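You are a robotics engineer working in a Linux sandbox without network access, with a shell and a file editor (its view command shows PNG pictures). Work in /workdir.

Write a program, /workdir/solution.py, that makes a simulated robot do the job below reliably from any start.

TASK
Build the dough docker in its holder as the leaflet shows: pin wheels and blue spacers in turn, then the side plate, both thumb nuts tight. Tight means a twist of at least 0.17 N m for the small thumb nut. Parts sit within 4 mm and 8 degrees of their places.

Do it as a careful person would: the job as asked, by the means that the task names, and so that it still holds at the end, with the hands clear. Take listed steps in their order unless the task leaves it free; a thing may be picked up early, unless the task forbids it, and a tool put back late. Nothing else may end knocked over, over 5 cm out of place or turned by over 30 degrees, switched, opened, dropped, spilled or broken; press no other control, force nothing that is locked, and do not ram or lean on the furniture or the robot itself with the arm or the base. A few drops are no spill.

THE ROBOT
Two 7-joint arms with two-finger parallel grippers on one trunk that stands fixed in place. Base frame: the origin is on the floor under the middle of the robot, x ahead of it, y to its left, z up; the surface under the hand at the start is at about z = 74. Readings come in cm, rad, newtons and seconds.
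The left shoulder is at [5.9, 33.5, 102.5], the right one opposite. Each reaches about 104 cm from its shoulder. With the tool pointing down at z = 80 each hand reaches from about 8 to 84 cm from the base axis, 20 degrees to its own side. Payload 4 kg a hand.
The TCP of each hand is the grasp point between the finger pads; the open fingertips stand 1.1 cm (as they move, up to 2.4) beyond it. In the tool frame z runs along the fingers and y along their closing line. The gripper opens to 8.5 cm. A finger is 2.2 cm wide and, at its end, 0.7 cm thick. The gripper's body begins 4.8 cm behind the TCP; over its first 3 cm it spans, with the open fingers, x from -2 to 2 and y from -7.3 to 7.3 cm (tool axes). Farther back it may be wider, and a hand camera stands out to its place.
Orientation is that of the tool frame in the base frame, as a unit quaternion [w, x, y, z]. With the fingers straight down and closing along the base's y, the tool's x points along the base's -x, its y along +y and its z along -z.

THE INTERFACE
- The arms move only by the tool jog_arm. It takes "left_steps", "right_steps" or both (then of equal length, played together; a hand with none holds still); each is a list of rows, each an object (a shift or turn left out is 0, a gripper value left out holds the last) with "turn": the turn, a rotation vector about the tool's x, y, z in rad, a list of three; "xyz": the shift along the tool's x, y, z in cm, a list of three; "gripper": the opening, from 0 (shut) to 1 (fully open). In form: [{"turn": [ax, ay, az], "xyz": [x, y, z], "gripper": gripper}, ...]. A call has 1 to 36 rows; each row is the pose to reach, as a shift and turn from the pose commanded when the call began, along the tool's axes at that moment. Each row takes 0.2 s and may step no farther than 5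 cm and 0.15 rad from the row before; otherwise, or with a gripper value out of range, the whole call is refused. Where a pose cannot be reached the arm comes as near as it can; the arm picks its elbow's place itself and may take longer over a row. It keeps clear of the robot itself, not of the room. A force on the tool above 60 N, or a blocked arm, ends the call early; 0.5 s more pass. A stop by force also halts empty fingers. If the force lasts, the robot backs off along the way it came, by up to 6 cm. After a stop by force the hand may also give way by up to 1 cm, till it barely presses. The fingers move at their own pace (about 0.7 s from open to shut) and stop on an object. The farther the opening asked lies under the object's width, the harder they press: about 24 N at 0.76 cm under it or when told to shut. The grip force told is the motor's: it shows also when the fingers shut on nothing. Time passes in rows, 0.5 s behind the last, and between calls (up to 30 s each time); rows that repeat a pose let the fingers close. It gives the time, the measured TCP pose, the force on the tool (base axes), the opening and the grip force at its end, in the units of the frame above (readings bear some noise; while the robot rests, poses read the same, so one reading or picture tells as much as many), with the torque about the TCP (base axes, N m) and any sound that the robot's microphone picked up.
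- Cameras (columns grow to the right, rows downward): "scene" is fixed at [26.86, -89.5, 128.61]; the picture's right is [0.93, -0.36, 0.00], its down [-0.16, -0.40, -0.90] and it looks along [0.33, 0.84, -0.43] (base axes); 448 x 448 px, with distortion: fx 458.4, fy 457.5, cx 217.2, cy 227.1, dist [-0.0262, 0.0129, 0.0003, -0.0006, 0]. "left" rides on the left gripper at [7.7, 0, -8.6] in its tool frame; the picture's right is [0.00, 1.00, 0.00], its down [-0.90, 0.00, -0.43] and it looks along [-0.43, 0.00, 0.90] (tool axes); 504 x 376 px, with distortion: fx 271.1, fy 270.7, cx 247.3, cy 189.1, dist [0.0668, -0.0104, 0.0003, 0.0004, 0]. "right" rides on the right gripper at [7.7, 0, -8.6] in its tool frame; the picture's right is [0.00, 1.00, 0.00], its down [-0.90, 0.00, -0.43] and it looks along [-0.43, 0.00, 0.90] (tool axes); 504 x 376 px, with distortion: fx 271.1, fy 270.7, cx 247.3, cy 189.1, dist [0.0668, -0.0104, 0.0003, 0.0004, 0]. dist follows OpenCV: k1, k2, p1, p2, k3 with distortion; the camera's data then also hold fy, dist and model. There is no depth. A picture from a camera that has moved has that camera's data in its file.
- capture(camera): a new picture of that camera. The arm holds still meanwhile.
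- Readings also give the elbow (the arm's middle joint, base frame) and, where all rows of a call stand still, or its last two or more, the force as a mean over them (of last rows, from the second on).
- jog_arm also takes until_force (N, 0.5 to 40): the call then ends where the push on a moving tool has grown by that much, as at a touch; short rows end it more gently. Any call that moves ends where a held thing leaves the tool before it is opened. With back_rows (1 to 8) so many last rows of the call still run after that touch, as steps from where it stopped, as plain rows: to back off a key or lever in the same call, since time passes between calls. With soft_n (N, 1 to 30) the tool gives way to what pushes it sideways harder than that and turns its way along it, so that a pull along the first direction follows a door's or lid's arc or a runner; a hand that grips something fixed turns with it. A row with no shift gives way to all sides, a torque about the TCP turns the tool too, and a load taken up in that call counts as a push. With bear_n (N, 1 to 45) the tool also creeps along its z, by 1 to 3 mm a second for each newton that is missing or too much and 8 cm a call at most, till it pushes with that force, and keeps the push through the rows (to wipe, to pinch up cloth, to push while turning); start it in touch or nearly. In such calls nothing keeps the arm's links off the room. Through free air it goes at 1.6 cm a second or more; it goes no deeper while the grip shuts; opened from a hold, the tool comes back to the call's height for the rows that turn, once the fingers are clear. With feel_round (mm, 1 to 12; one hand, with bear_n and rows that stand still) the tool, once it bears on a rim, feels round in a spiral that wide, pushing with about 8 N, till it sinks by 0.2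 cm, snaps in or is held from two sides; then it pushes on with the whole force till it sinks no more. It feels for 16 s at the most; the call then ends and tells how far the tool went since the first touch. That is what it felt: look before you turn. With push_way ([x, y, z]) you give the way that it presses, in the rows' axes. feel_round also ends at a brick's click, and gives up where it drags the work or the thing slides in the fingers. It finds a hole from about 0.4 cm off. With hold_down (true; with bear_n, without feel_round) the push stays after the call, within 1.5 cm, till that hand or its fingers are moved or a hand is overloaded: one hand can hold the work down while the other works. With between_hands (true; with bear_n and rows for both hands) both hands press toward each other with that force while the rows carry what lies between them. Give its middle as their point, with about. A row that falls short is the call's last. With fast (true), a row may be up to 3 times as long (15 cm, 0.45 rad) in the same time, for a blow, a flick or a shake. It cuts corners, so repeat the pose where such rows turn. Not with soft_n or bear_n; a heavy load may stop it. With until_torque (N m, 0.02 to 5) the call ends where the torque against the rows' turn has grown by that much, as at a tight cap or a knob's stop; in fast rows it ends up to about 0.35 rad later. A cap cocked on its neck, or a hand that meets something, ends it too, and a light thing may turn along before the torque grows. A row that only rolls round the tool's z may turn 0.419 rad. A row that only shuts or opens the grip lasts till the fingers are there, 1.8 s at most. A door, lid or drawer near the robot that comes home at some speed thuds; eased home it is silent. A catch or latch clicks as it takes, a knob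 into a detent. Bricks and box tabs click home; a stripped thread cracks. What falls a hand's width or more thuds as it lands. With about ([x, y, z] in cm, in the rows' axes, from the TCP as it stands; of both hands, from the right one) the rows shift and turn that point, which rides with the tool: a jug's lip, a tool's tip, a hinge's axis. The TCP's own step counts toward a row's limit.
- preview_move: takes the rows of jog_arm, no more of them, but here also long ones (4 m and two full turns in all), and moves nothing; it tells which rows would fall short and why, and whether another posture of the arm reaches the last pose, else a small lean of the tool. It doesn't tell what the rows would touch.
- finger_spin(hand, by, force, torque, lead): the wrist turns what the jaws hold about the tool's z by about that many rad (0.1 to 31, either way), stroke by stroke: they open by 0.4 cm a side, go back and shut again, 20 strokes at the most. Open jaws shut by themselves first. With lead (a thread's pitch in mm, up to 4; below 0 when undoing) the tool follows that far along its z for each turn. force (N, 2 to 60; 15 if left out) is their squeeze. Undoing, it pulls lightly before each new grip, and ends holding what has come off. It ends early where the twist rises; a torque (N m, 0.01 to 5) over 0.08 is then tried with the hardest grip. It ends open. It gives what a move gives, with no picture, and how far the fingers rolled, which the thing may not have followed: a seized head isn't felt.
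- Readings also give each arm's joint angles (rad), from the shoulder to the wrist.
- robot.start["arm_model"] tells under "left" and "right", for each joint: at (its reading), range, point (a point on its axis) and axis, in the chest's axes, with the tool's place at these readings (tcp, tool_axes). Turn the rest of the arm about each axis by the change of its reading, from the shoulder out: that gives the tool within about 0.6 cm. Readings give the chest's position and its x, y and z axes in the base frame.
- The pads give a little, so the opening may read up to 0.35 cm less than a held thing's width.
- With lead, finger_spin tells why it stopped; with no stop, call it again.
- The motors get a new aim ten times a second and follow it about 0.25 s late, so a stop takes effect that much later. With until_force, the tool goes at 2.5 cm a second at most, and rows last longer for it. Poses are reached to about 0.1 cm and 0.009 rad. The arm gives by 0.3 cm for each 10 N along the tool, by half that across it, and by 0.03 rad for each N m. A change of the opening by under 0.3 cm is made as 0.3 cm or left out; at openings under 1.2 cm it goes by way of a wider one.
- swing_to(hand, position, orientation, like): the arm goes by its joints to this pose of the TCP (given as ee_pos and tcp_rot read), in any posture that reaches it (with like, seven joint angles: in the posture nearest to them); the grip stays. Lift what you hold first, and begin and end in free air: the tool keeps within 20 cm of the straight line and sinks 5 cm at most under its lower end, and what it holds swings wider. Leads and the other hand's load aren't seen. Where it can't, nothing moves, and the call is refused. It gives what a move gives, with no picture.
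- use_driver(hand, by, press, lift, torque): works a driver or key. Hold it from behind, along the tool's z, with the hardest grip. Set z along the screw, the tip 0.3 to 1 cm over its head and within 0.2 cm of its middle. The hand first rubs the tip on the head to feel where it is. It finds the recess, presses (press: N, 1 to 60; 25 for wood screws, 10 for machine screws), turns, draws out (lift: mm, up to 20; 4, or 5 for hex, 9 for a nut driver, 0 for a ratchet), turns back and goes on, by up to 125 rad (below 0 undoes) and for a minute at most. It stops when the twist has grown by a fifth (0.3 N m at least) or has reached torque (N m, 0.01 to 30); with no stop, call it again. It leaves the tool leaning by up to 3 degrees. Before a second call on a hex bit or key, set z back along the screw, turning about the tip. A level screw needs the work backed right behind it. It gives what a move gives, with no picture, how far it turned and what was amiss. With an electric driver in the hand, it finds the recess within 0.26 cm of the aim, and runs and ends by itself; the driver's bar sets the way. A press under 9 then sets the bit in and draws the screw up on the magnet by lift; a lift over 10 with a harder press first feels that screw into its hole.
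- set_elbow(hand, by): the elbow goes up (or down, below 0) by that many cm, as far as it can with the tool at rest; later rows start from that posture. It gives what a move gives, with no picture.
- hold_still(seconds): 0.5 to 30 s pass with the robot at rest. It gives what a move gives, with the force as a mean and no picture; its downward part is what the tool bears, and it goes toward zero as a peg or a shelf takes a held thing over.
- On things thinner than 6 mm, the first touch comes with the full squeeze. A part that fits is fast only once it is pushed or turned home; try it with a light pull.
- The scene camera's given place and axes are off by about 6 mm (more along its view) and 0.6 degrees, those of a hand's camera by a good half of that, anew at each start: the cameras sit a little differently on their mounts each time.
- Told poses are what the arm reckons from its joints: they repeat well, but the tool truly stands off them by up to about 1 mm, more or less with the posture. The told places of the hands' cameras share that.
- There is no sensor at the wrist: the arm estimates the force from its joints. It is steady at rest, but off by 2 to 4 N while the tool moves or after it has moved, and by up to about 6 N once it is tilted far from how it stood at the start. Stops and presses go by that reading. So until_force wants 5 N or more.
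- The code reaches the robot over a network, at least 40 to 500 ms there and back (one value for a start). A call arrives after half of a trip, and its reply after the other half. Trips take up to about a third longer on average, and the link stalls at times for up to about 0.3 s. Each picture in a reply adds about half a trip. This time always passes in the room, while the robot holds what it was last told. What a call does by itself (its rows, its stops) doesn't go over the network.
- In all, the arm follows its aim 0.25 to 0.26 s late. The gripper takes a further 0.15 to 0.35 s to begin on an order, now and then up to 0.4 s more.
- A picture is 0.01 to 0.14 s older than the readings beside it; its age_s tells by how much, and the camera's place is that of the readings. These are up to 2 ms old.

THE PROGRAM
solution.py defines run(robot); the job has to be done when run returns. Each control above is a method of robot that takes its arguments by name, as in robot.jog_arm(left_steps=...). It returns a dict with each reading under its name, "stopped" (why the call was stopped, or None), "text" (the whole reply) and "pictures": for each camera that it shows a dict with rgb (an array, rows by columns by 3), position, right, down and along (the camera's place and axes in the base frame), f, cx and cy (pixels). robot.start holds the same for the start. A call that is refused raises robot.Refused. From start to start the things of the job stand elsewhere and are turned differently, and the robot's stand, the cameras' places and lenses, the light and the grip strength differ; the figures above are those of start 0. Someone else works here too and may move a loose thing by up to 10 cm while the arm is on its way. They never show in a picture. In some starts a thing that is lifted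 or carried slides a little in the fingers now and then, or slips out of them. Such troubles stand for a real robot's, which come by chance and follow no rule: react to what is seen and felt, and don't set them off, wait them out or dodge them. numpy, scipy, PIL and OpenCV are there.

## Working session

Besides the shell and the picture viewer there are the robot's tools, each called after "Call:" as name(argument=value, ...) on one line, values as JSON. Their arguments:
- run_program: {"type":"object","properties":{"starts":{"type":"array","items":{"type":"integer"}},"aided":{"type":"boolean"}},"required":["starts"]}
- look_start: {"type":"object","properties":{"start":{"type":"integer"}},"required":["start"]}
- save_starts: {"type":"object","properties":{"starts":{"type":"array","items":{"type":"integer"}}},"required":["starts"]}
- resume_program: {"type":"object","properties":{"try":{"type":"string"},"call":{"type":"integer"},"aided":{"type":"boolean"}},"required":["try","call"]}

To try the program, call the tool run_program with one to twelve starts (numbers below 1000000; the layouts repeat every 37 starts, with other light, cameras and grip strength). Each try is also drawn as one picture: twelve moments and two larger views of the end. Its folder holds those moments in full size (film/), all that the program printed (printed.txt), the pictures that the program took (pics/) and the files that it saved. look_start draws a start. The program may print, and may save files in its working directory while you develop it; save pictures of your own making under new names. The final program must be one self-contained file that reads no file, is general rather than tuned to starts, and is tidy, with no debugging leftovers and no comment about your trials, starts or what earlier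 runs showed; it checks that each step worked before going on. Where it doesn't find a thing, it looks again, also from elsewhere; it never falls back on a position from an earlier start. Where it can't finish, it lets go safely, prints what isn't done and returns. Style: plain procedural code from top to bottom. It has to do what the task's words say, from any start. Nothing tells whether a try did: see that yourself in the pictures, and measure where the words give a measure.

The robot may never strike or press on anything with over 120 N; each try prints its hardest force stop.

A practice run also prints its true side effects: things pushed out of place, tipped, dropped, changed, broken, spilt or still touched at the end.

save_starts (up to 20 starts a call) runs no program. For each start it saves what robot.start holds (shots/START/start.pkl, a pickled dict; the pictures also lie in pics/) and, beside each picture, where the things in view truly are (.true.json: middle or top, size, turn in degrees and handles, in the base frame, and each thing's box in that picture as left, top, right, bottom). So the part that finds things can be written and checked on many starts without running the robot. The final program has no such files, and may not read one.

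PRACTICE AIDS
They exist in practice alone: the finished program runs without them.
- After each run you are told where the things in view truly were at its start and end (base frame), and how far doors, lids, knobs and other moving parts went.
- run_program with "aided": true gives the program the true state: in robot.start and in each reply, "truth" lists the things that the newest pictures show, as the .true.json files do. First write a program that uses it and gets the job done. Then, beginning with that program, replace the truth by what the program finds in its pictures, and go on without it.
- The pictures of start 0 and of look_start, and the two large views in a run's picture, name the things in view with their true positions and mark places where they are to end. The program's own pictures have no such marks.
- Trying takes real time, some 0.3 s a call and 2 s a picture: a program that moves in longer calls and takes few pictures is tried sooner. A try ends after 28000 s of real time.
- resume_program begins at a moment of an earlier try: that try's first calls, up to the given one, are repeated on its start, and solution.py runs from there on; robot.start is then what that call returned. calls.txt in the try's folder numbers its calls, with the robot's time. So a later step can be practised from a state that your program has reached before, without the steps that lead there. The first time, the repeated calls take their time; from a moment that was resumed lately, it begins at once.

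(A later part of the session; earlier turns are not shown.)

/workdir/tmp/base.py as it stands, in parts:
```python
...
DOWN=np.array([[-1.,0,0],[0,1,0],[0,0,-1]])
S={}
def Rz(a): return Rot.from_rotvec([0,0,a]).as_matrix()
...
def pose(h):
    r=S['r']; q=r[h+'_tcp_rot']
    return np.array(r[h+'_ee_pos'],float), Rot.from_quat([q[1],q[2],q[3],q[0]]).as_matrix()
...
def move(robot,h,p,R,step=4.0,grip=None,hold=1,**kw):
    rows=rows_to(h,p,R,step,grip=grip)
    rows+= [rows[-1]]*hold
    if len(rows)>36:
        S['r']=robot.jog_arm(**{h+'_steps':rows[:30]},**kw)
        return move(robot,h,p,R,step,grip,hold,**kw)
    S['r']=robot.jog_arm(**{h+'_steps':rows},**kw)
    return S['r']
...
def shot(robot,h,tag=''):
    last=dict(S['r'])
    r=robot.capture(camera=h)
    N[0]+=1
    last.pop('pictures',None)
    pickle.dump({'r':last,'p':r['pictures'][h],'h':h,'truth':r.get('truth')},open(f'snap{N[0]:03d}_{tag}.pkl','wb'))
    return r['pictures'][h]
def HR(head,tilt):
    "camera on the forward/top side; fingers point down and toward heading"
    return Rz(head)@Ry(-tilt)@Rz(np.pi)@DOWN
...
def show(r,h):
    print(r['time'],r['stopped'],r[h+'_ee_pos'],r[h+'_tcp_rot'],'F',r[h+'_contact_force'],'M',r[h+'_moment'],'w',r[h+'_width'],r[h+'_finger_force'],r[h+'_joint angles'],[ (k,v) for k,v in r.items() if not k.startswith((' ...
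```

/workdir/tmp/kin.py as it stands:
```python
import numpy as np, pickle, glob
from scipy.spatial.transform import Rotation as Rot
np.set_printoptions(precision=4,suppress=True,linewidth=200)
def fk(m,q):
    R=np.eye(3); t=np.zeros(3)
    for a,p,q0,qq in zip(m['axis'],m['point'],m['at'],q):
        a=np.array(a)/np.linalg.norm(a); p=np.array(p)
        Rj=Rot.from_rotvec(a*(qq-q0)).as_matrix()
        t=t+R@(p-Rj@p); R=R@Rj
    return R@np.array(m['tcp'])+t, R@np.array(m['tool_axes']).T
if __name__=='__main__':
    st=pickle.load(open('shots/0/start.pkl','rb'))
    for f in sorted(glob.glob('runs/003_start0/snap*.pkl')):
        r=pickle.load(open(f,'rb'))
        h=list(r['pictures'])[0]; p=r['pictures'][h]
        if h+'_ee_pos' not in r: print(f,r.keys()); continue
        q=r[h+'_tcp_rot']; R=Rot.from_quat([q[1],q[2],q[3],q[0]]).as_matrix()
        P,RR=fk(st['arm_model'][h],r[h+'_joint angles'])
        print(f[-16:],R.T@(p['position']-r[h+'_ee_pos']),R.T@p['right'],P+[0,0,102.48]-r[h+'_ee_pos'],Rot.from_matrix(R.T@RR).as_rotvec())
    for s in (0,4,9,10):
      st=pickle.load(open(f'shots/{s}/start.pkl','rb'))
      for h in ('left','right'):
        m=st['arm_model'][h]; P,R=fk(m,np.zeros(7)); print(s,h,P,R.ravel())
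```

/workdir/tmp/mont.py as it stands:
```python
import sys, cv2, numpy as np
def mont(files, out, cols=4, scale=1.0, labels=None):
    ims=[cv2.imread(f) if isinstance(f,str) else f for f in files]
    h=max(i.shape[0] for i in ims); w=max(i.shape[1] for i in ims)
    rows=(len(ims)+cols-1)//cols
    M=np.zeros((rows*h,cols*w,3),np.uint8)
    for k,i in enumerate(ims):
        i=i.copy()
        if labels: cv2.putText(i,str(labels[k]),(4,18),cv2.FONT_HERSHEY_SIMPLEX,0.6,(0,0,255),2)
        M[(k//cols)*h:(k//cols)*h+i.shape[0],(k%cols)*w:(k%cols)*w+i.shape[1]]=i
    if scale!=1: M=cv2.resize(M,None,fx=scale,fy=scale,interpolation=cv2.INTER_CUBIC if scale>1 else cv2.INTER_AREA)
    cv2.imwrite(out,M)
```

View /workdir/tmp/a.png

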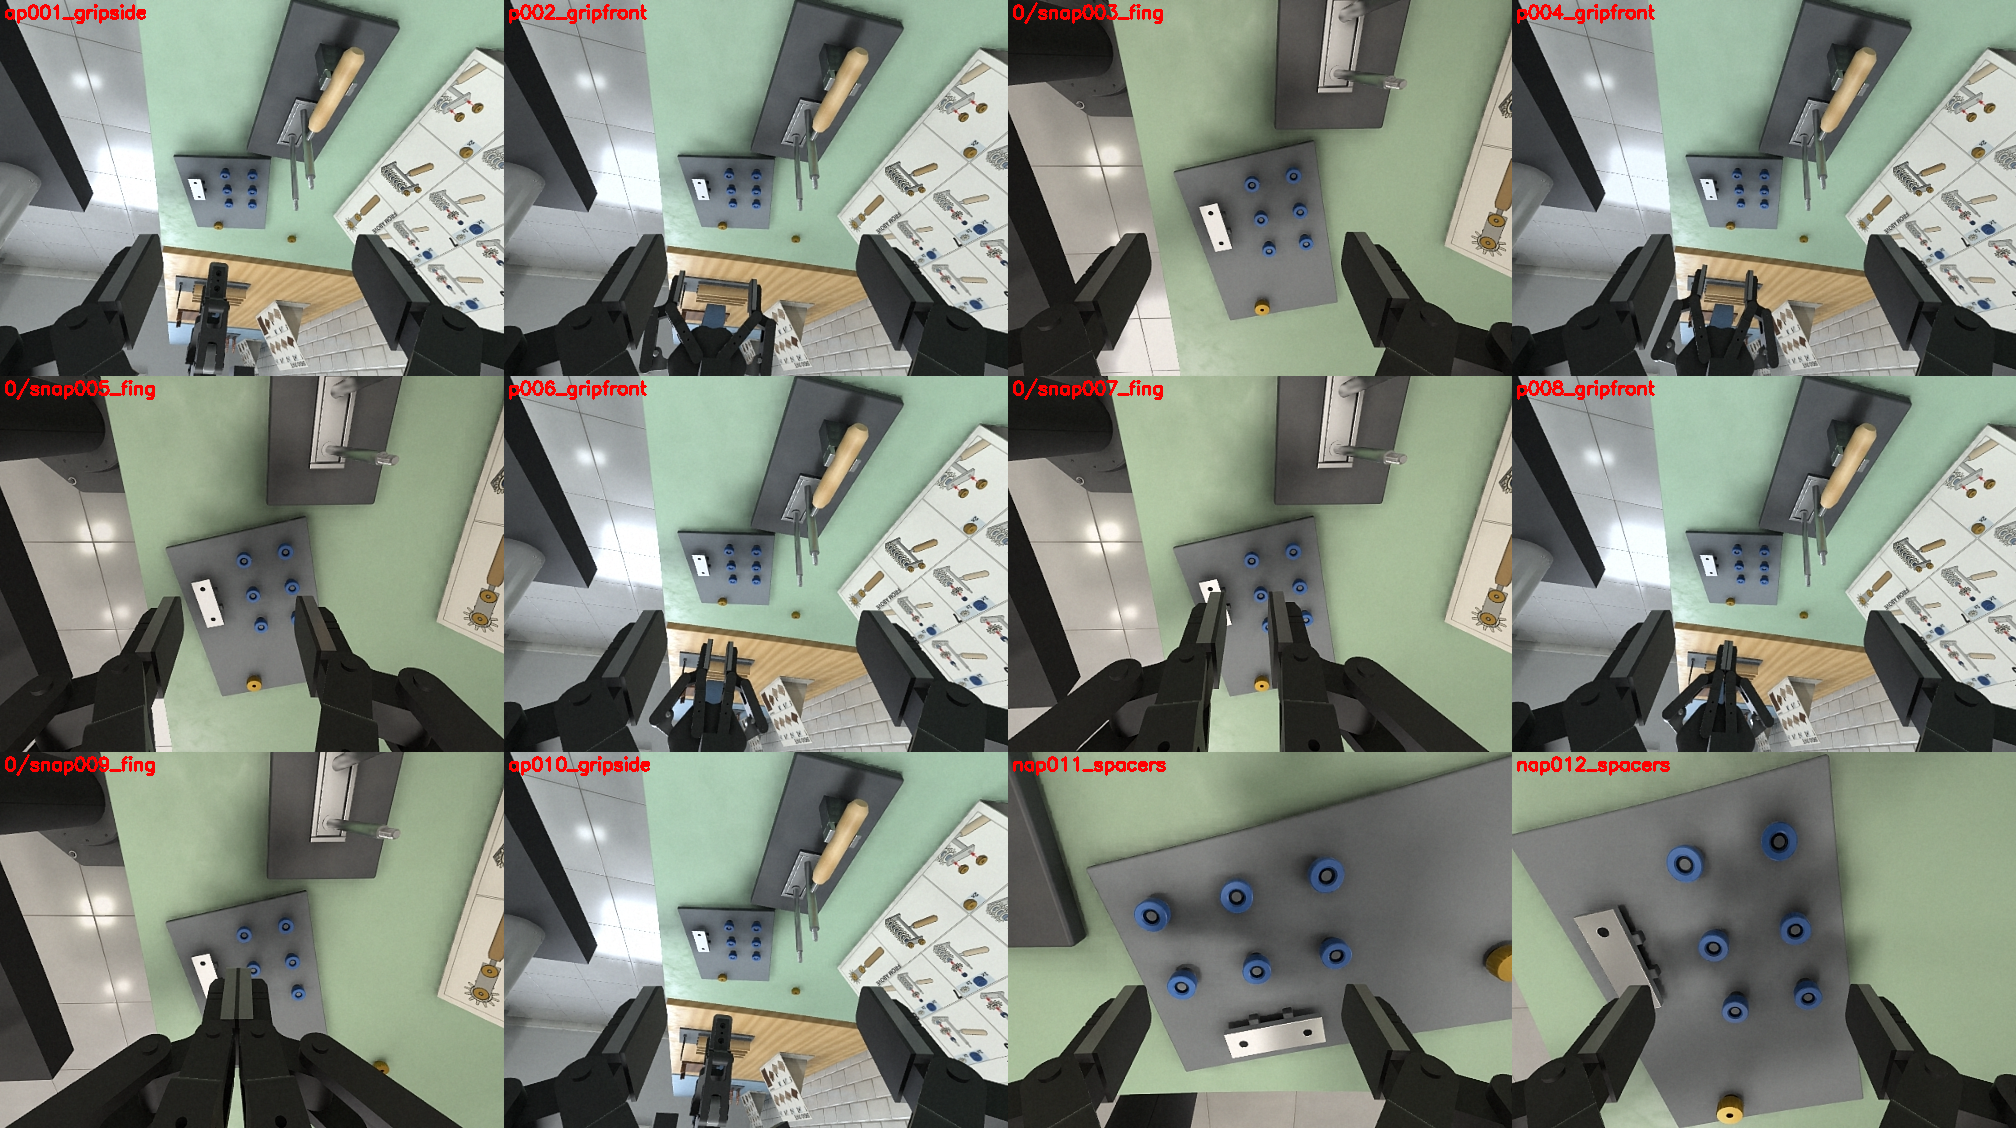

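View /workdir/tmp/b.png

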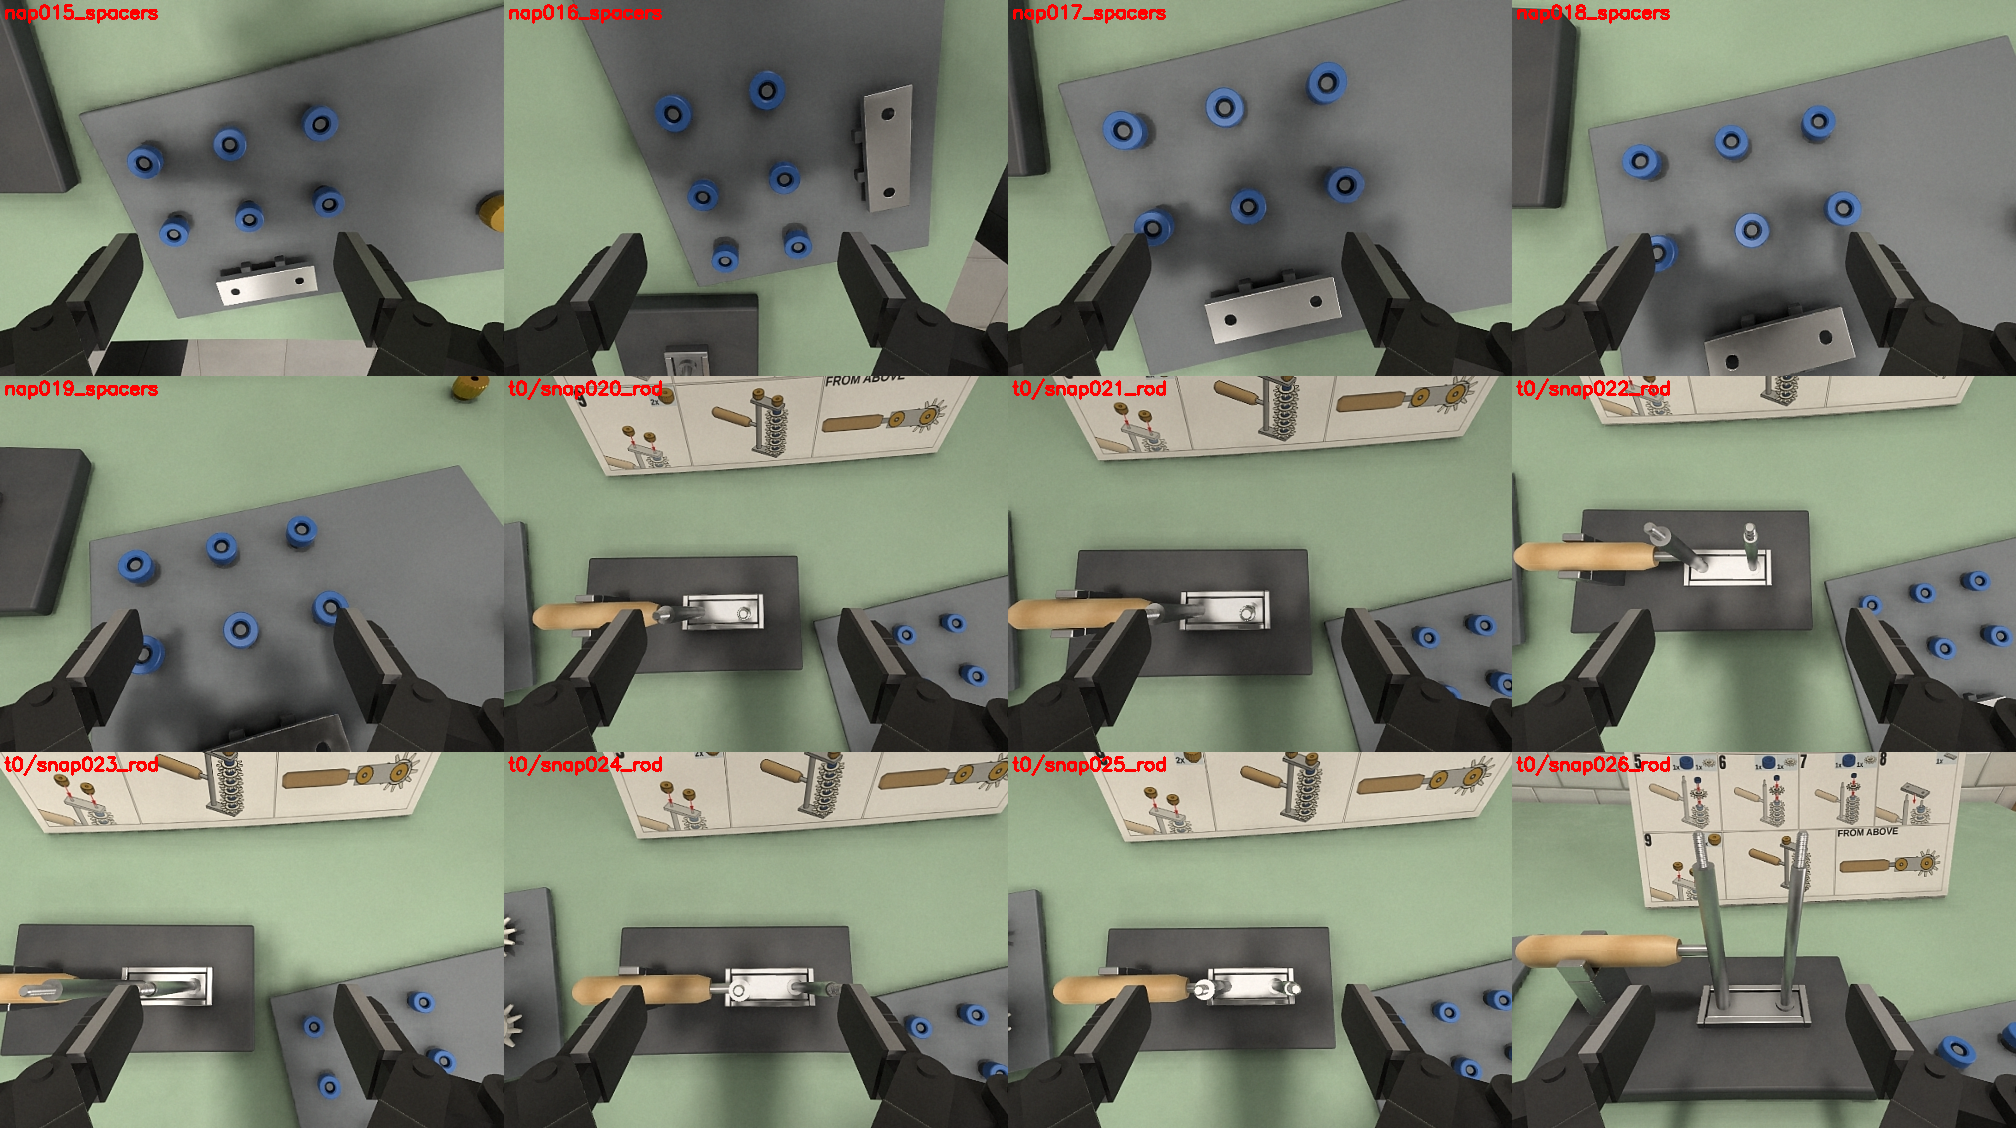

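```bash
cd /workdir; cat > tmp/t1.py <<'EOF'
import sys; sys.path.insert(0,'tmp')
from kin import *
from mont import *
st=pickle.load(open('shots/0/start.pkl','rb'))
fs=sorted(glob.glob('runs/004_start0/snap*.pkl'))
for f in fs[8:27]:
    d=pickle.load(open(f,'rb')); r=d['r']; h=d['h']; p=d['p']
    q=r[h+'_tcp_rot']; R=Rot.from_quat([q[1],q[2],q[3],q[0]]).as_matrix()
    C=np.array([p['right'],p['down'],p['along']]).T
    M=np.array([[0,1,0],[-0.9025,0,-0.4307],[-0.4307,0,0.9025]]).T
    Rc=C@M.T
    P,RR=fk(st['arm_model'][h],r[h+'_joint angles'])
    print(f[-16:],Rc.T@(p['position']-r[h+'_ee_pos']),Rot.from_matrix(R.T@Rc).as_rotvec(),P+[0,0,102.48]-r[h+'_ee_pos'],Rot.from_matrix(R.T@RR).as_rotvec())
def im(k): return pickle.load(open(fs[k-1],'rb'))['p']['rgb'][:,:,::-1]
d='runs/003_start0/pics/'
c=[im(17)[60:260,80:280],im(26)[60:260,140:340],im(22)[120:220,120:280],cv2.imread(d+'031_left.png')[140:280,190:330],cv2.imread(d+'033_left.png')[130:300,150:350],cv2.imread(d+'027_right.png')[170:250,200:280],cv2.imread(d+'016_right.png')[300:376,160:290],cv2.imread(d+'022_right.png')[20:160,90:310]]
c=[cv2.resize(i,None,fx=480/max(i.shape),fy=480/max(i.shape),interpolation=cv2.INTER_CUBIC) for i in c]
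mont(c,'tmp/a.png',4)
EOF
python3 tmp/t1.py
```

```text
snap009_fing.pkl [ 7.6568  0.0029 -8.6363] [-0.0012 -0.0003 -0.0006] [-0.0055 -0.0439 -0.0079] [ 0.0003 -0.0002  0.0005]
010_gripside.pkl [ 7.589   0.0121 -8.5671] [-0.0002  0.0001 -0.0002] [-0.0101  0.016   0.0239] [0.0005 0.0007 0.0004]
p011_spacers.pkl [ 7.6944 -0.0218 -8.6611] [-0.0004  0.0011 -0.002 ] [ 0.0537 -0.0371  0.0143] [ 0.0005 -0.0005 -0.0012]
p012_spacers.pkl [ 7.6879  0.023  -8.6513] [-0.0016 -0.      0.0007] [ 0.0078 -0.0009 -0.0395] [-0.0006 -0.0006 -0.0005]
p013_spacers.pkl [ 7.6874 -0.0103 -8.656 ] [ 0.0015 -0.0001  0.0013] [-0.0016  0.0854  0.0158] [-0.0008  0.0003  0.0006]
p014_spacers.pkl [ 7.6669 -0.0083 -8.6506] [-0.0008  0.0004 -0.0015] [ 0.0215 -0.1091 -0.0106] [-0.0004 -0.0005  0.0009]
p015_spacers.pkl [ 7.6917  0.0106 -8.6594] [-0.0015  0.0022  0.0005] [ 0.0289 -0.0468  0.0218] [-0.0002  0.0008  0.0027]
p016_spacers.pkl [ 7.7183  0.0196 -8.6671] [ 0.0012  0.0015 -0.0018] [ 0.0244 -0.0201  0.0684] [ 0.0018  0.0012 -0.0022]
p017_spacers.pkl [ 7.7038 -0.0058 -8.6558] [-0.0012  0.0019  0.0006] [0.06   0.0328 0.0354] [-0.0007  0.0022 -0.0011]
p018_spacers.pkl [ 7.7225 -0.0029 -8.6138] [-0.0009  0.0014 -0.001 ] [-0.0038 -0.0638 -0.0146] [-0.0015 -0.001   0.0007]
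p019_spacers.pkl [ 7.7454  0.0315 -8.6425] [-0.0014  0.0022 -0.0001] [0.0209 0.051  0.0166] [-0.      0.0007  0.0003]
/snap020_rod.pkl [ 7.7129  0.0506 -8.6722] [0.0003 0.0029 0.    ] [-0.0182  0.0414  0.0397] [0.0001 0.002  0.0008]
/snap021_rod.pkl [ 7.725   0.0228 -8.6412] [-0.0002  0.0012 -0.0017] [-0.0382  0.0709  0.0286] [ 0.0012  0.0002 -0.0003]
/snap022_rod.pkl [ 7.6565  0.0527 -8.629 ] [ 0.0007  0.0002 -0.0008] [-0.0653  0.0377  0.0123] [ 0.0026 -0.0009  0.0008]
/snap023_rod.pkl [ 7.7744  0.0193 -8.7382] [ 0.0004  0.0026 -0.0021] [0.0477 0.0622 0.0425] [0.002  0.0012 0.0002]
/snap024_rod.pkl [ 7.7146 -0.0062 -8.6621] [ 0.0006  0.001  -0.0008] [ 0.03   -0.0773  0.0011] [-0.0022 -0.0003  0.002 ]
/snap025_rod.pkl [ 7.7007  0.0167 -8.6296] [-0.0013  0.0008 -0.0008] [ 0.0339 -0.0295  0.0245] [-0.0007  0.0002  0.0008]
/snap026_rod.pkl [ 7.7328  0.0108 -8.6036] [ 0.0001  0.0002 -0.002 ] [-0.038  -0.0075 -0.0265] [ 0.0009 -0.0013 -0.003 ]
ap027_wheels.pkl [ 7.5778  0.0069 -8.5839] [-0.0008 -0.0005 -0.    ] [ 0.0273  0.0415 -0.0208] [ 0.0005 -0.0002 -0.002 ]
```

View /workdir/tmp/a.png

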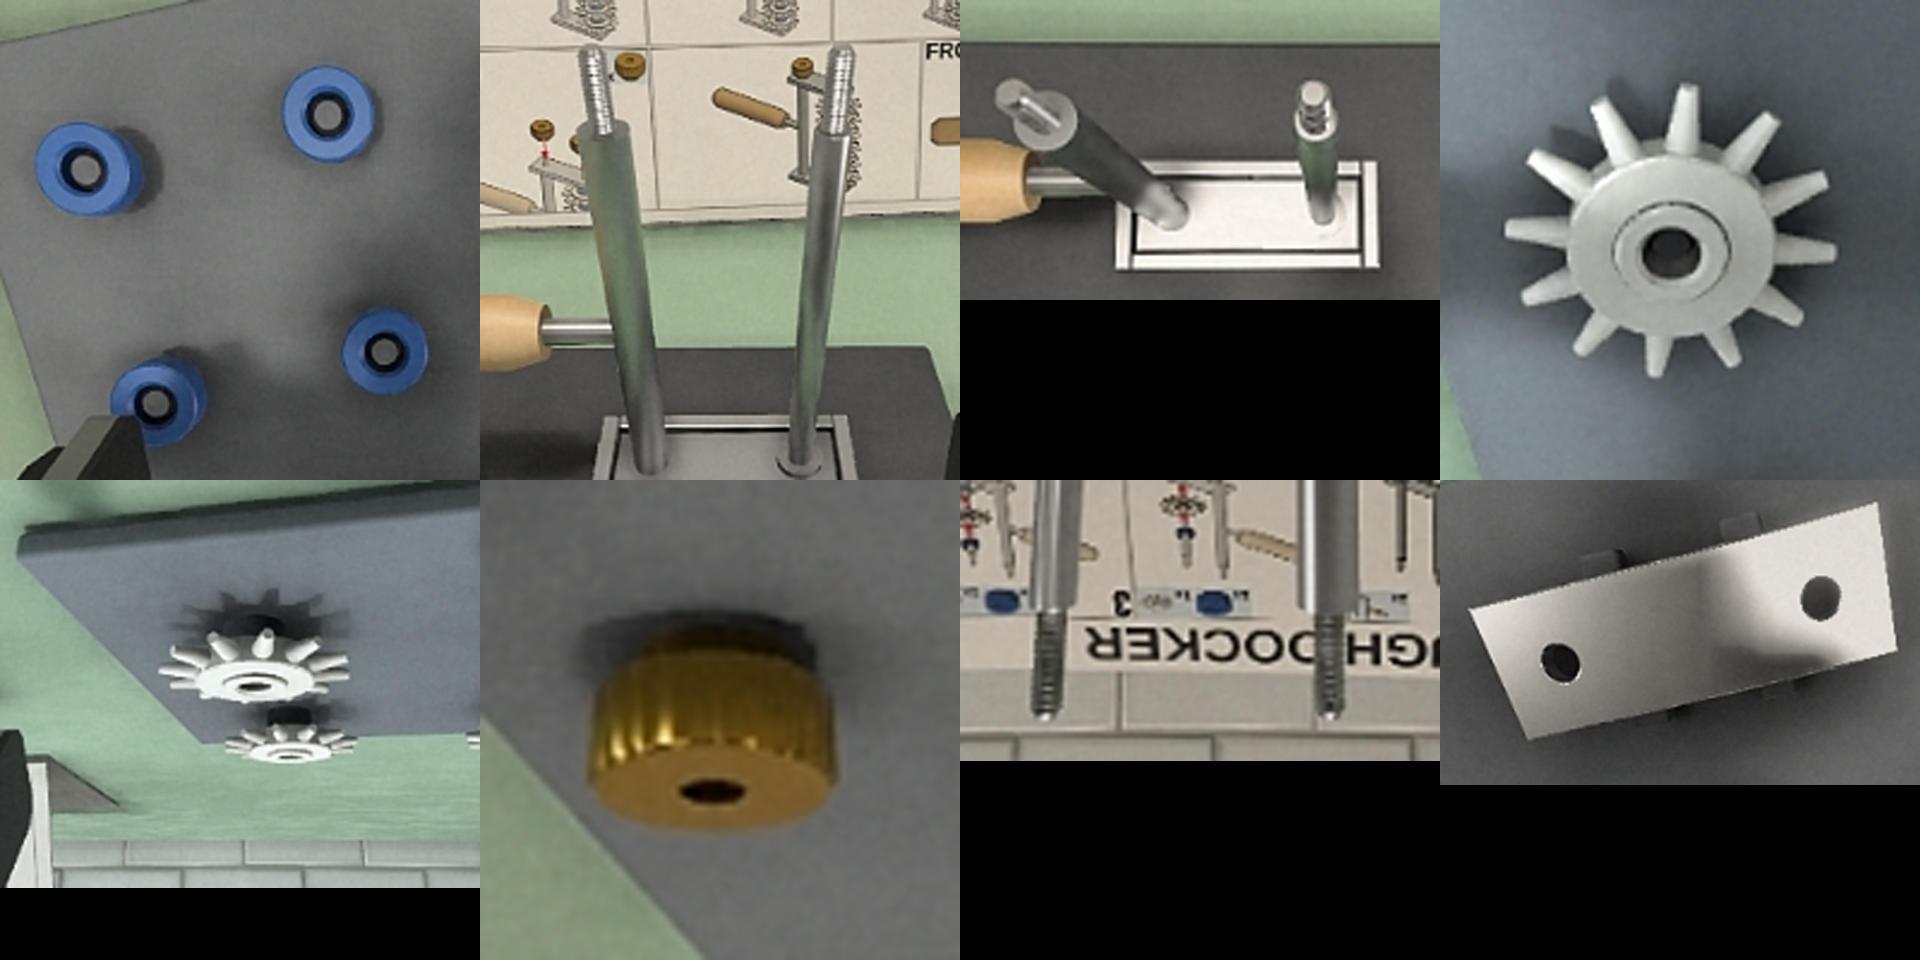

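```bash
cd /workdir; cat > tmp/vis.py <<'EOF'
import numpy as np, cv2, pickle, glob, sys
from scipy.spatial.transform import Rotation as Rot
from scipy.optimize import least_squares
from scipy import ndimage
np.set_printoptions(precision=3,suppress=True,linewidth=200)
def rot(v): return Rot.from_rotvec(v).as_matrix()
def cam(p,mount=np.zeros(6)):
    C=np.array([p['right'],p['down'],p['along']],float).T
    U,_,V=np.linalg.svd(C); C=U@V
    return np.array(p['position'])+C@mount[:3], C@rot(mount[3:])
def project(p,P,mount=np.zeros(6)):
    o,C=cam(p,mount)
    Q=(np.asarray(P,float)-o)@C
    x=Q[...,0]/Q[...,2]; y=Q[...,1]/Q[...,2]
    k1,k2,p1,p2,k3=p['dist']; r2=x*x+y*y; s=1+r2*(k1+r2*(k2+r2*k3))
    return np.stack([p['f']*(x*s+2*p1*x*y+p2*(r2+2*x*x))+p['cx'],p['fy']*(y*s+p1*(r2+2*y*y)+2*p2*x*y)+p['cy']],-1)
def ray(p,uv,mount=np.zeros(6)):
    o,C=cam(p,mount)
    K=np.array([[p['f'],0,p['cx']],[0,p['fy'],p['cy']],[0,0,1]])
    n=cv2.undistortPoints(np.array(uv,float).reshape(-1,1,2),K,np.array(p['dist'],float)).reshape(-1,2)
    d=np.c_[n,np.ones(len(n))]@C.T
    return o,d/np.linalg.norm(d,axis=1)[:,None]
def onplane(p,uv,z,mount=np.zeros(6)):
    o,d=ray(p,uv,mount); return o+d*((z-o[2])/d[:,2])[:,None]
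def circ(c,r,n=48):
    a=np.arange(n)*2*np.pi/n
    return np.array(c)+r*np.c_[np.cos(a),np.sin(a),0*a]
def draw(p,curves,box=None,scale=6,mount=np.zeros(6)):
    uv=[project(p,c,mount) for c in curves]
    if box is None:
        a=np.vstack(uv); box=(a.min(0)-8).astype(int).tolist()+(a.max(0)+8).astype(int).tolist()
    x0,y0,x1,y1=[max(b,0) for b in box]
    im=cv2.resize(np.ascontiguousarray(p['rgb'][y0:y1,x0:x1,::-1]),None,fx=scale,fy=scale,interpolation=cv2.INTER_CUBIC)
    for u in uv:
        for q in u:
            cv2.circle(im,(int((q[0]-x0+.5)*scale),int((q[1]-y0+.5)*scale)),1,(0,0,255),-1)
    return im
EOF
cat > tmp/t2.py <<'EOF'
import sys; sys.path.insert(0,'tmp')
from vis import *
from mont import *
fs=sorted(glob.glob('runs/004_start0/snap*spacers.pkl'))
D=[pickle.load(open(f,'rb')) for f in fs]
truth=np.array([[55.6,-16.0],[56.8,-21.3],[58.1,-26.7],[50.2,-17.2],[51.5,-22.6],[52.7,-27.9]])
def sil(p,c,r,h,mount,n=40):
    o,_=cam(p,mount)
    a=np.arange(n)*2*np.pi/n; N=np.c_[np.cos(a),np.sin(a),0*a]
    P=c+r*N
    facing=((o-P)*N).sum(1)>0
    P[:,2]+=np.where(facing,-h/2,h/2)
    T=np.c_[-N[:,1],N[:,0],0*a]
    return P,N,T
def edges(p,sig,P,N,T,mount,reach):
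    u=project(p,P,mount); t=project(p,P+0.01*T,mount)-u; t/=np.linalg.norm(t,axis=1)[:,None]
    n=np.c_[t[:,1],-t[:,0]]; n*=np.sign(((project(p,P+0.01*N,mount)-u)*n).sum(1))[:,None]
    s=np.arange(-reach,reach+.01,.25)
    q=u[:,None]+s[None,:,None]*n[:,None]
    v=ndimage.map_coordinates(sig,[q[...,1],q[...,0]],order=1,cval=np.nan)
    g=-ndimage.gaussian_filter1d(v,3,axis=1,order=1,mode='nearest')
    g=np.nan_to_num(g)
    k=np.clip(g.argmax(1),1,len(s)-2); i=np.arange(len(k))
    a,b,c=g[i,k-1],g[i,k],g[i,k+1]
    off=s[k]+.25*np.clip(.5*(a-c)/np.minimum(a-2*b+c,-1e-9),-1,1)
    return u+off[:,None]*n,n,b
x=np.r_[np.zeros(6),truth.ravel(),76.25,1.0,0.9]
def cen(x,j): return np.r_[x[6+2*j:8+2*j],x[18]]
for it,reach in enumerate((12,6,3,2)):
    obs=[]
    for vi,d in enumerate(D):
        p=d['p']; f=p['rgb'].astype(np.float32); sig=f[...,2]-f[...,0]
        for j in range(6):
            u=project(p,cen(x,j),x[:6])
            if u[1]>215 and (u[0]<175 or u[0]>305): continue
            P,N,T=sil(p,cen(x,j),x[19],x[20],x[:6])
            e,n,b=edges(p,sig,P,N,T,x[:6],reach)
            obs.append((vi,j,e,n,(b>1.0)*1.,(P-cen(x,j))[:,2]>0,N))
    def res(x,split=False):
        out=[]
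        for vi,j,e,n,w,top,N in obs:
            P=cen(x,j)+x[19]*N; P[:,2]+=np.where(top,.5,-.5)*x[20]
            out.append(w*((project(D[vi]['p'],P,x[:6])-e)*n).sum(1))
        if split: return out
        return np.r_[np.concatenate(out),(x[18]-76.25)*100,x[:3]/.4,x[3:6]/.006]
    s=least_squares(res,x,loss='soft_l1',f_scale=.5); x=s.x
    print(x,np.sqrt(np.mean(s.fun**2)))
print('mount deg',np.degrees(x[3:6]))
for vi in range(len(D)):
    o=[(r,ob) for r,ob in zip(res(x,True),obs) if ob[0]==vi]
    print(vi,[np.linalg.lstsq(ob[3]*ob[4][:,None],r,rcond=None)[0].round(1).tolist() for r,ob in o])
np.save('tmp/mount0r.npy',x[:6])
EOF
python3 tmp/t2.py
```

```text
[  0.243  -0.004   0.105  -0.01    0.012  -0.003  55.515 -16.034  56.782 -21.348  58.07  -26.696  50.162 -17.314  51.458 -22.632  52.73  -27.97   76.364   0.938   0.575] 1.319688156514358
[  0.261   0.057   0.032  -0.007   0.012   0.001  55.545 -16.021  56.801 -21.358  58.066 -26.715  50.18  -17.279  51.45  -22.621  52.71  -27.973  76.351   0.98    0.786] 1.042602534764566
[  0.265   0.075   0.038  -0.006   0.012   0.     55.545 -16.013  56.804 -21.353  58.069 -26.709  50.175 -17.278  51.459 -22.617  52.716 -27.973  76.316   0.982   0.824] 0.5109401219288947
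[  0.265   0.081   0.028  -0.005   0.012   0.     55.546 -16.008  56.806 -21.353  58.072 -26.712  50.176 -17.273  51.456 -22.616  52.715 -27.976  76.312   0.984   0.824] 0.3176955404611678
mount deg [-0.296  0.66   0.022]
0 [[0.2, 0.1], [0.3, -0.2], [0.2, 0.0], [0.2, 0.2], [0.2, 0.3]]
1 [[-0.2, -0.1], [-0.2, -0.0], [-0.1, 0.1], [0.0, -0.2], [-0.1, -0.0], [-0.2, 0.1]]
2 [[-0.1, -0.0], [0.2, 0.1], [-0.1, -0.2], [0.4, -0.2], [0.1, 0.1]]
3 [[0.2, 0.1], [0.1, -0.0], [0.1, 0.0], [0.3, -0.2], [0.2, -0.1], [0.1, 0.1]]
4 [[-0.0, -0.0], [0.0, -0.3], [0.0, -0.1], [-0.0, 0.1], [0.1, 0.1]]
5 [[-0.1, -0.2], [-0.1, 0.0], [-0.0, 0.1], [-0.0, -0.2], [-0.3, -0.0], [-0.2, -0.0]]
6 [[-0.2, 0.0], [0.0, 0.3], [-0.1, 0.1], [-0.1, -0.3], [-0.2, -0.1]]
7 [[-0.0, 0.0], [-0.1, 0.3], [-0.0, -0.0], [0.2, 0.0], [-0.2, 0.0]]
8 [[-0.0, -0.1], [-0.1, -0.0], [-0.1, -0.0], [0.1, 0.2]]
```

```bash
cd /workdir; cat > tmp/t3.py <<'EOF'
import sys,json; sys.path.insert(0,'tmp')
from vis import *
from mont import *
m=np.load('tmp/mount0r.npy')
def P4(k): return pickle.load(open(glob.glob(f'runs/004_start0/snap{k:03d}*')[0],'rb'))['p']
def P3(k): return pickle.load(open(glob.glob(f'runs/003_start0/snap{k:03d}*')[0],'rb'))['pictures']['right']
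A=np.array([59.5,-3.95]);B=np.array([59.5,1.25])
cv=[]
for c,r in((A,.4),(B,.6)):
    cv+=[circ([*c,88.7],r,16),circ([*c,90.4],.3,12),circ([*c,90.7],.15,8),circ([*c,82],r,16),circ([*c,76.4],r,16)]
ims=[draw(p,cv,mount=m,scale=s) for p,s in((P4(26),4),(P3(5),3.5),(P3(4),6),(P4(22),7))]
mont(ims,'tmp/a.png',4)
EOF
python3 tmp/t3.py
```

```text
(no output)
```

View /workdir/tmp/a.png

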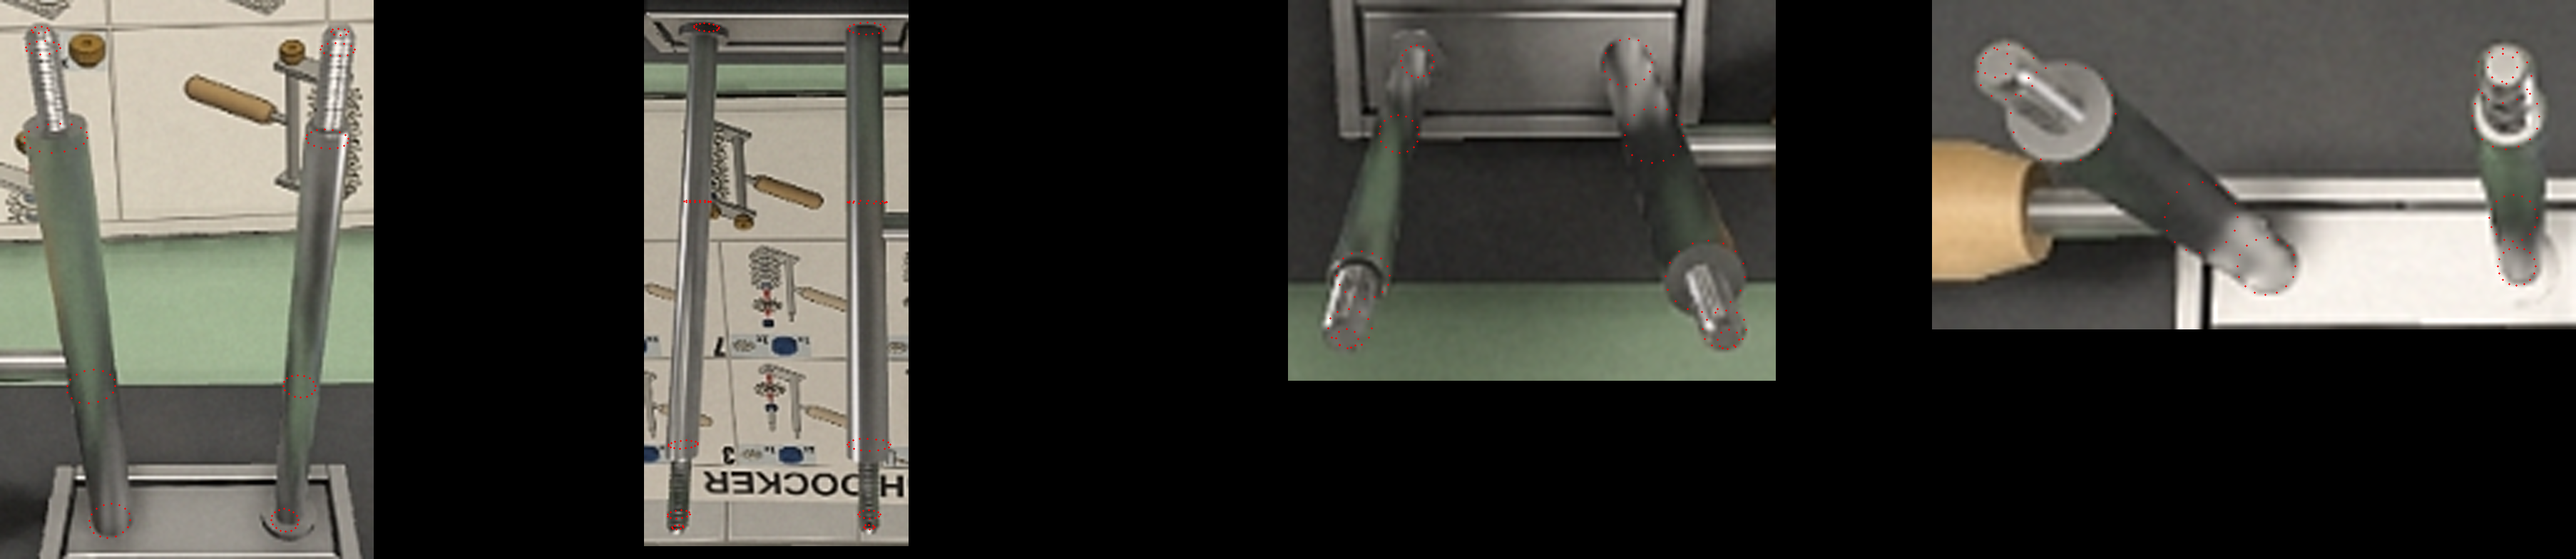

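```bash
cd /workdir; cat >> tmp/base.py <<'EOF'
def settle(robot,h,p,R,n=3,tol=0.03):
    for k in range(n):
        p0,R0=pose(h)
        if np.linalg.norm(p0-p)<tol: break
        r=move(robot,h,p,R); show(r,h)
def grip(robot,h,g):
    S['r']=robot.jog_arm(**{h+'_steps':[{'gripper':g}]}); show(S['r'],h); return S['r']
def tipz(w): 
    s=(w/2+1.23)/6.66
    return 1.1+6.66*np.sqrt(1-s*s)-3.75
def truth(robot,names):
    r=robot.capture(camera='scene')
    for t in r['truth']:
        if t['name'] in names and abs(t['centre'][1]+1)<9: print('   T',t['name'],t['centre'],t['yaw'],t['tilt'],t['foot_top_z'])
EOF
cat tmp/base.py > solution.py; cat >> solution.py <<'EOF'
def run(robot):
    S['r']=robot.start
    A=np.array([59.5,-4.0,0]); Z=np.array([0,0,1.])
    move(robot,'right',[50,-28,100],Rz(-np.pi/2)@DOWN)
    h='left'
    move(robot,h,[50,25,100],HR(np.pi/2,0))
    W=np.array([56.0,25.1,76.35])
    yaw=np.radians(-65+15+120)
    R=HR(yaw,0)
    off=R@np.array([0,0,tipz(5.2)-0.9])
    r=move(robot,h,W-off+4*Z,R,grip=0.8); show(r,h); shot(robot,h,'w')
    r=move(robot,h,W-off,R,step=1.5); show(r,h); settle(robot,h,W-off,R); shot(robot,h,'w')
    grip(robot,h,0.5); shot(robot,h,'w')
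    r=move(robot,h,W-off+4*Z,R,step=1.5); show(r,h); shot(robot,h,'w')
    r=move(robot,h,W-off+20*Z,R); show(r,h)
    R=HR(np.pi/2,0)
    r=move(robot,h,A+92.5*Z-off,R); show(r,h); settle(robot,h,A+92.5*Z-off,R,5); shot(robot,h,'w')
    for z in (91.3,90.5,89.7,89.2,88.5,87,85.5):
        r=move(robot,h,A+z*Z-off,R,step=0.4,until_force=8); show(r,h)
        if r['stopped']: break
    shot(robot,h,'w')
    r=grip(robot,h,0.8); print(r['text'])
    shot(robot,h,'w')
    truth(robot,['pin wheel','docker frame'])
    r=move(robot,h,A+98*Z,R); show(r,h)
    r=move(robot,h,[55,25,100],R); show(r,h)
    h='right'
    W=np.array([55.55,-16.0,76.25])
    R=HR(np.pi/2,0)
    off=R@np.array([0,0,tipz(2)-0.7])
    r=move(robot,h,W-off+14*Z,R,grip=0.42); show(r,h)
    r=move(robot,h,W-off+4*Z,R); show(r,h); shot(robot,h,'s')
    r=move(robot,h,W-off,R,step=1.5); show(r,h); settle(robot,h,W-off,R); shot(robot,h,'s')
    grip(robot,h,0.13); shot(robot,h,'s')
    r=move(robot,h,W-off+4*Z,R,step=1.5); show(r,h); shot(robot,h,'s')
    r=move(robot,h,W-off+20*Z,R); show(r,h)
    r=move(robot,h,A+92.5*Z-off,R); show(r,h); settle(robot,h,A+92.5*Z-off,R,5); shot(robot,h,'s')
    for z in (91.3,90.5,89.7,89.2,88.5,87,85.5):
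        r=move(robot,h,A+z*Z-off,R,step=0.4,until_force=8); show(r,h)
        if r['stopped']: break
    shot(robot,h,'s')
    r=grip(robot,h,0.4); print(r['text'])
    shot(robot,h,'s')
    truth(robot,['pin wheel','spacer ring','docker frame'])
    r=move(robot,h,A+98*Z,R); show(r,h)
    r=move(robot,h,[55,-25,100],R); show(r,h)
EOF
```

```text
(no output)
```

Call:
run_program(starts=[0], aided=true)

```text
start 0: the program ran to its end; ended at 103 s after 87 calls; force stops 0; side effects: none; picture: runs/005_start0/film.png
truly, at the start (base frame, cm): pin wheel middle [52.5, 43.7, 76.3], turned -79.0 degrees; spacer ring middle [55.6, -16.0, 76.2], turned -77.0 degrees; pin wheel middle [54.2, 34.4, 76.3], turned -72.0 degrees; spacer ring middle [56.8, -21.3, 76.2], turned -77.0 degrees; pin wheel middle [56.0, 25.1, 76.3], turned -65.0 degrees; spacer ring middle [58.1, -26.7, 76.2], turned -77.0 degrees; pin wheel middle [61.3, 45.4, 76.3], turned -58.0 degrees; spacer ring middle [50.2, -17.2, 76.2], turned -77.0 degrees; pin wheel middle [63.1, 36.1, 76.3], turned -51.0 degrees; spacer ring middle [51.5, -22.6, 76.2], turned -77.0 degrees; pin wheel middle [64.8, 26.8, 76.3], turned -44.0 degrees; spacer ring middle [52.7, -27.9, 76.2], turned -77.0 degrees; side plate middle [45.1, -24.0, 76.1], turned -77.0 degrees; small thumb nut middle [51.8, -39.9, 75.7], turned 9.0 degrees; small thumb nut middle [73.8, -43.5, 74.7], turned -22.0 degrees; docker frame middle [59.5, 4.3, 83.2], turned -90.0 degrees
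truly, at the end (base frame, cm): pin wheel middle [52.5, 43.7, 76.3], turned -79.0 degrees; spacer ring middle [55.6, -16.0, 76.2], turned -77.0 degrees; pin wheel middle [54.2, 34.4, 76.3], turned -72.0 degrees; spacer ring middle [56.8, -21.3, 76.2], turned -77.0 degrees; pin wheel middle [56.0, 25.1, 76.3], turned -65.0 degrees; spacer ring middle [58.1, -26.7, 76.2], turned -77.0 degrees; pin wheel middle [61.3, 45.4, 76.3], turned -58.0 degrees; spacer ring middle [50.2, -17.2, 76.2], turned -77.0 degrees; pin wheel middle [63.1, 36.1, 76.3], turned -51.0 degrees; spacer ring middle [51.5, -22.6, 76.2], turned -77.0 degrees; pin wheel middle [64.8, 26.8, 76.3], turned -44.0 degrees; spacer ring middle [52.7, -27.9, 76.2], turned -77.0 degrees; side plate middle [45.1, -24.0, 76.1], turned -77.0 degrees; small thumb nut middle [51.8, -39.9, 75.7], turned 9.0 degrees; small thumb nut middle [73.8, -43.5, 74.7], turned -22.0 degrees; docker frame middle [59.5, 4.3, 83.2], turned -90.0 degrees
03, -0.08, 0.01] w 1.13 0.0 [0.391, 0.819, -0.244, 0.974, 0.176, 1.37, 0.976] []
90.7 None [59.48, -4.05, 93.39] [0.002, 0.707, 0.707, 0.0] F [-0.5, 1.2, -0.8] M [-0.15, -0.01, 0.02] w 1.13 0.0 [0.393, 0.817, -0.241, 1.002, 0.183, 1.34, 0.97] []
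92.1 None [59.54, -4.01, 92.64] [0.002, 0.707, 0.707, 0.0] F [-1.3, 0.2, 1.4] M [-0.13, -0.25, -0.02] w 1.13 0.1 [0.393, 0.824, -0.241, 1.012, 0.183, 1.323, 0.969] []
93.5 None [59.48, -3.98, 92.09] [-0.003, 0.707, 0.707, -0.001] F [-1.0, 0.5, 0.7] M [-0.24, -0.23, 0.08] w 1.13 0.1 [0.389, 0.833, -0.243, 1.014, 0.18, 1.318, 0.97] []
94.8 None [59.5, -3.98, 91.69] [-0.003, 0.708, 0.706, 0.002] F [-0.7, 2.2, 2.2] M [-0.26, 0.09, -0.11] w 1.13 0.0 [0.386, 0.831, -0.243, 1.03, 0.18, 1.297, 0.97] []
96.7 stopped in row 5 (right hand): the force on the tool changed by as much as was asked (hand on the other arm); the commanded pose now lies on the row's line, as far along as the tool got [59.66, -3.94, 91.24] [-0.004, 0.708, 0.707, 0.004] F [-0.6, -0.1, 0.7] M [0.05, -0.12, -0.12] w 1.13 0.1 [0.393, 0.833, -0.218, 1.037, 0.157, 1.281, 0.984] []
98.5 None [59.52, -3.95, 91.29] [0.001, 0.707, 0.707, 0.002] F [0.6, 0.4, 0.7] M [0.05, 0.18, -0.19] w 3.41 0.1 [0.401, 0.831, -0.213, 1.04, 0.164, 1.283, 0.977] []
time: 98.5
left_ee_pos: [53.45, 6.84, 93.4]
left_tcp_rot: [-0.005, 0.593, 0.805, 0.002]
left_contact_force: [-0.2, -0.9, -2.4]
left_mean force: [0.37, -0.31, -1.79]
left_moment: [0.42, -0.07, 0.18]
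left_width: 6.84
left_finger_force: 0.0
left_joint angles: [0.019, 1.412, -2.011, 1.283, 1.532, 2.047, 3.065]
left_elbow: [47.48, 33.59, 109.69]
right_ee_pos: [59.52, -3.95, 91.29]
right_tcp_rot: [0.001, 0.707, 0.707, 0.002]
right_contact_force: [0.6, 0.4, 0.7]
right_mean force: [0.02, -0.37, 0.18]
right_moment: [0.05, 0.18, -0.19]
right_width: 3.41
right_finger_force: 0.1
right_joint angles: [0.401, 0.831, -0.213, 1.04, 0.164, 1.283, 0.977]
right_elbow: [34.71, -21.4, 131.02]
right joints allow a turn about the tool's z of: [4.538, -2.443]
chest position: [0.01, 0.01, 102.48]
chest axes: [[1.0, 0.0, 0.0], [0.0, 1.0, 0.0], [0.0, 0.0, 1.0]]
   T docker frame [59.5, 4.3, 83.2] -90.0 0 [75.8, 90.7]
100.9 None [59.47, -4.04, 97.97] [0.001, 0.708, 0.706, -0.002] F [-0.5, -1.6, -1.6] M [0.15, -0.07, -0.25] w 3.41 0.0 [0.41, 0.796, -0.216, 0.89, 0.157, 1.473, 0.99] []
103.1 None [55.1, -25.02, 100.03] [0.001, 0.707, 0.707, 0.0] F [0.2, -0.2, -0.2] M [0.01, 0.0, -0.17] w 3.41 0.0 [0.012, 0.499, -0.241, 1.365, 0.12, 1.293, 1.312] []
```

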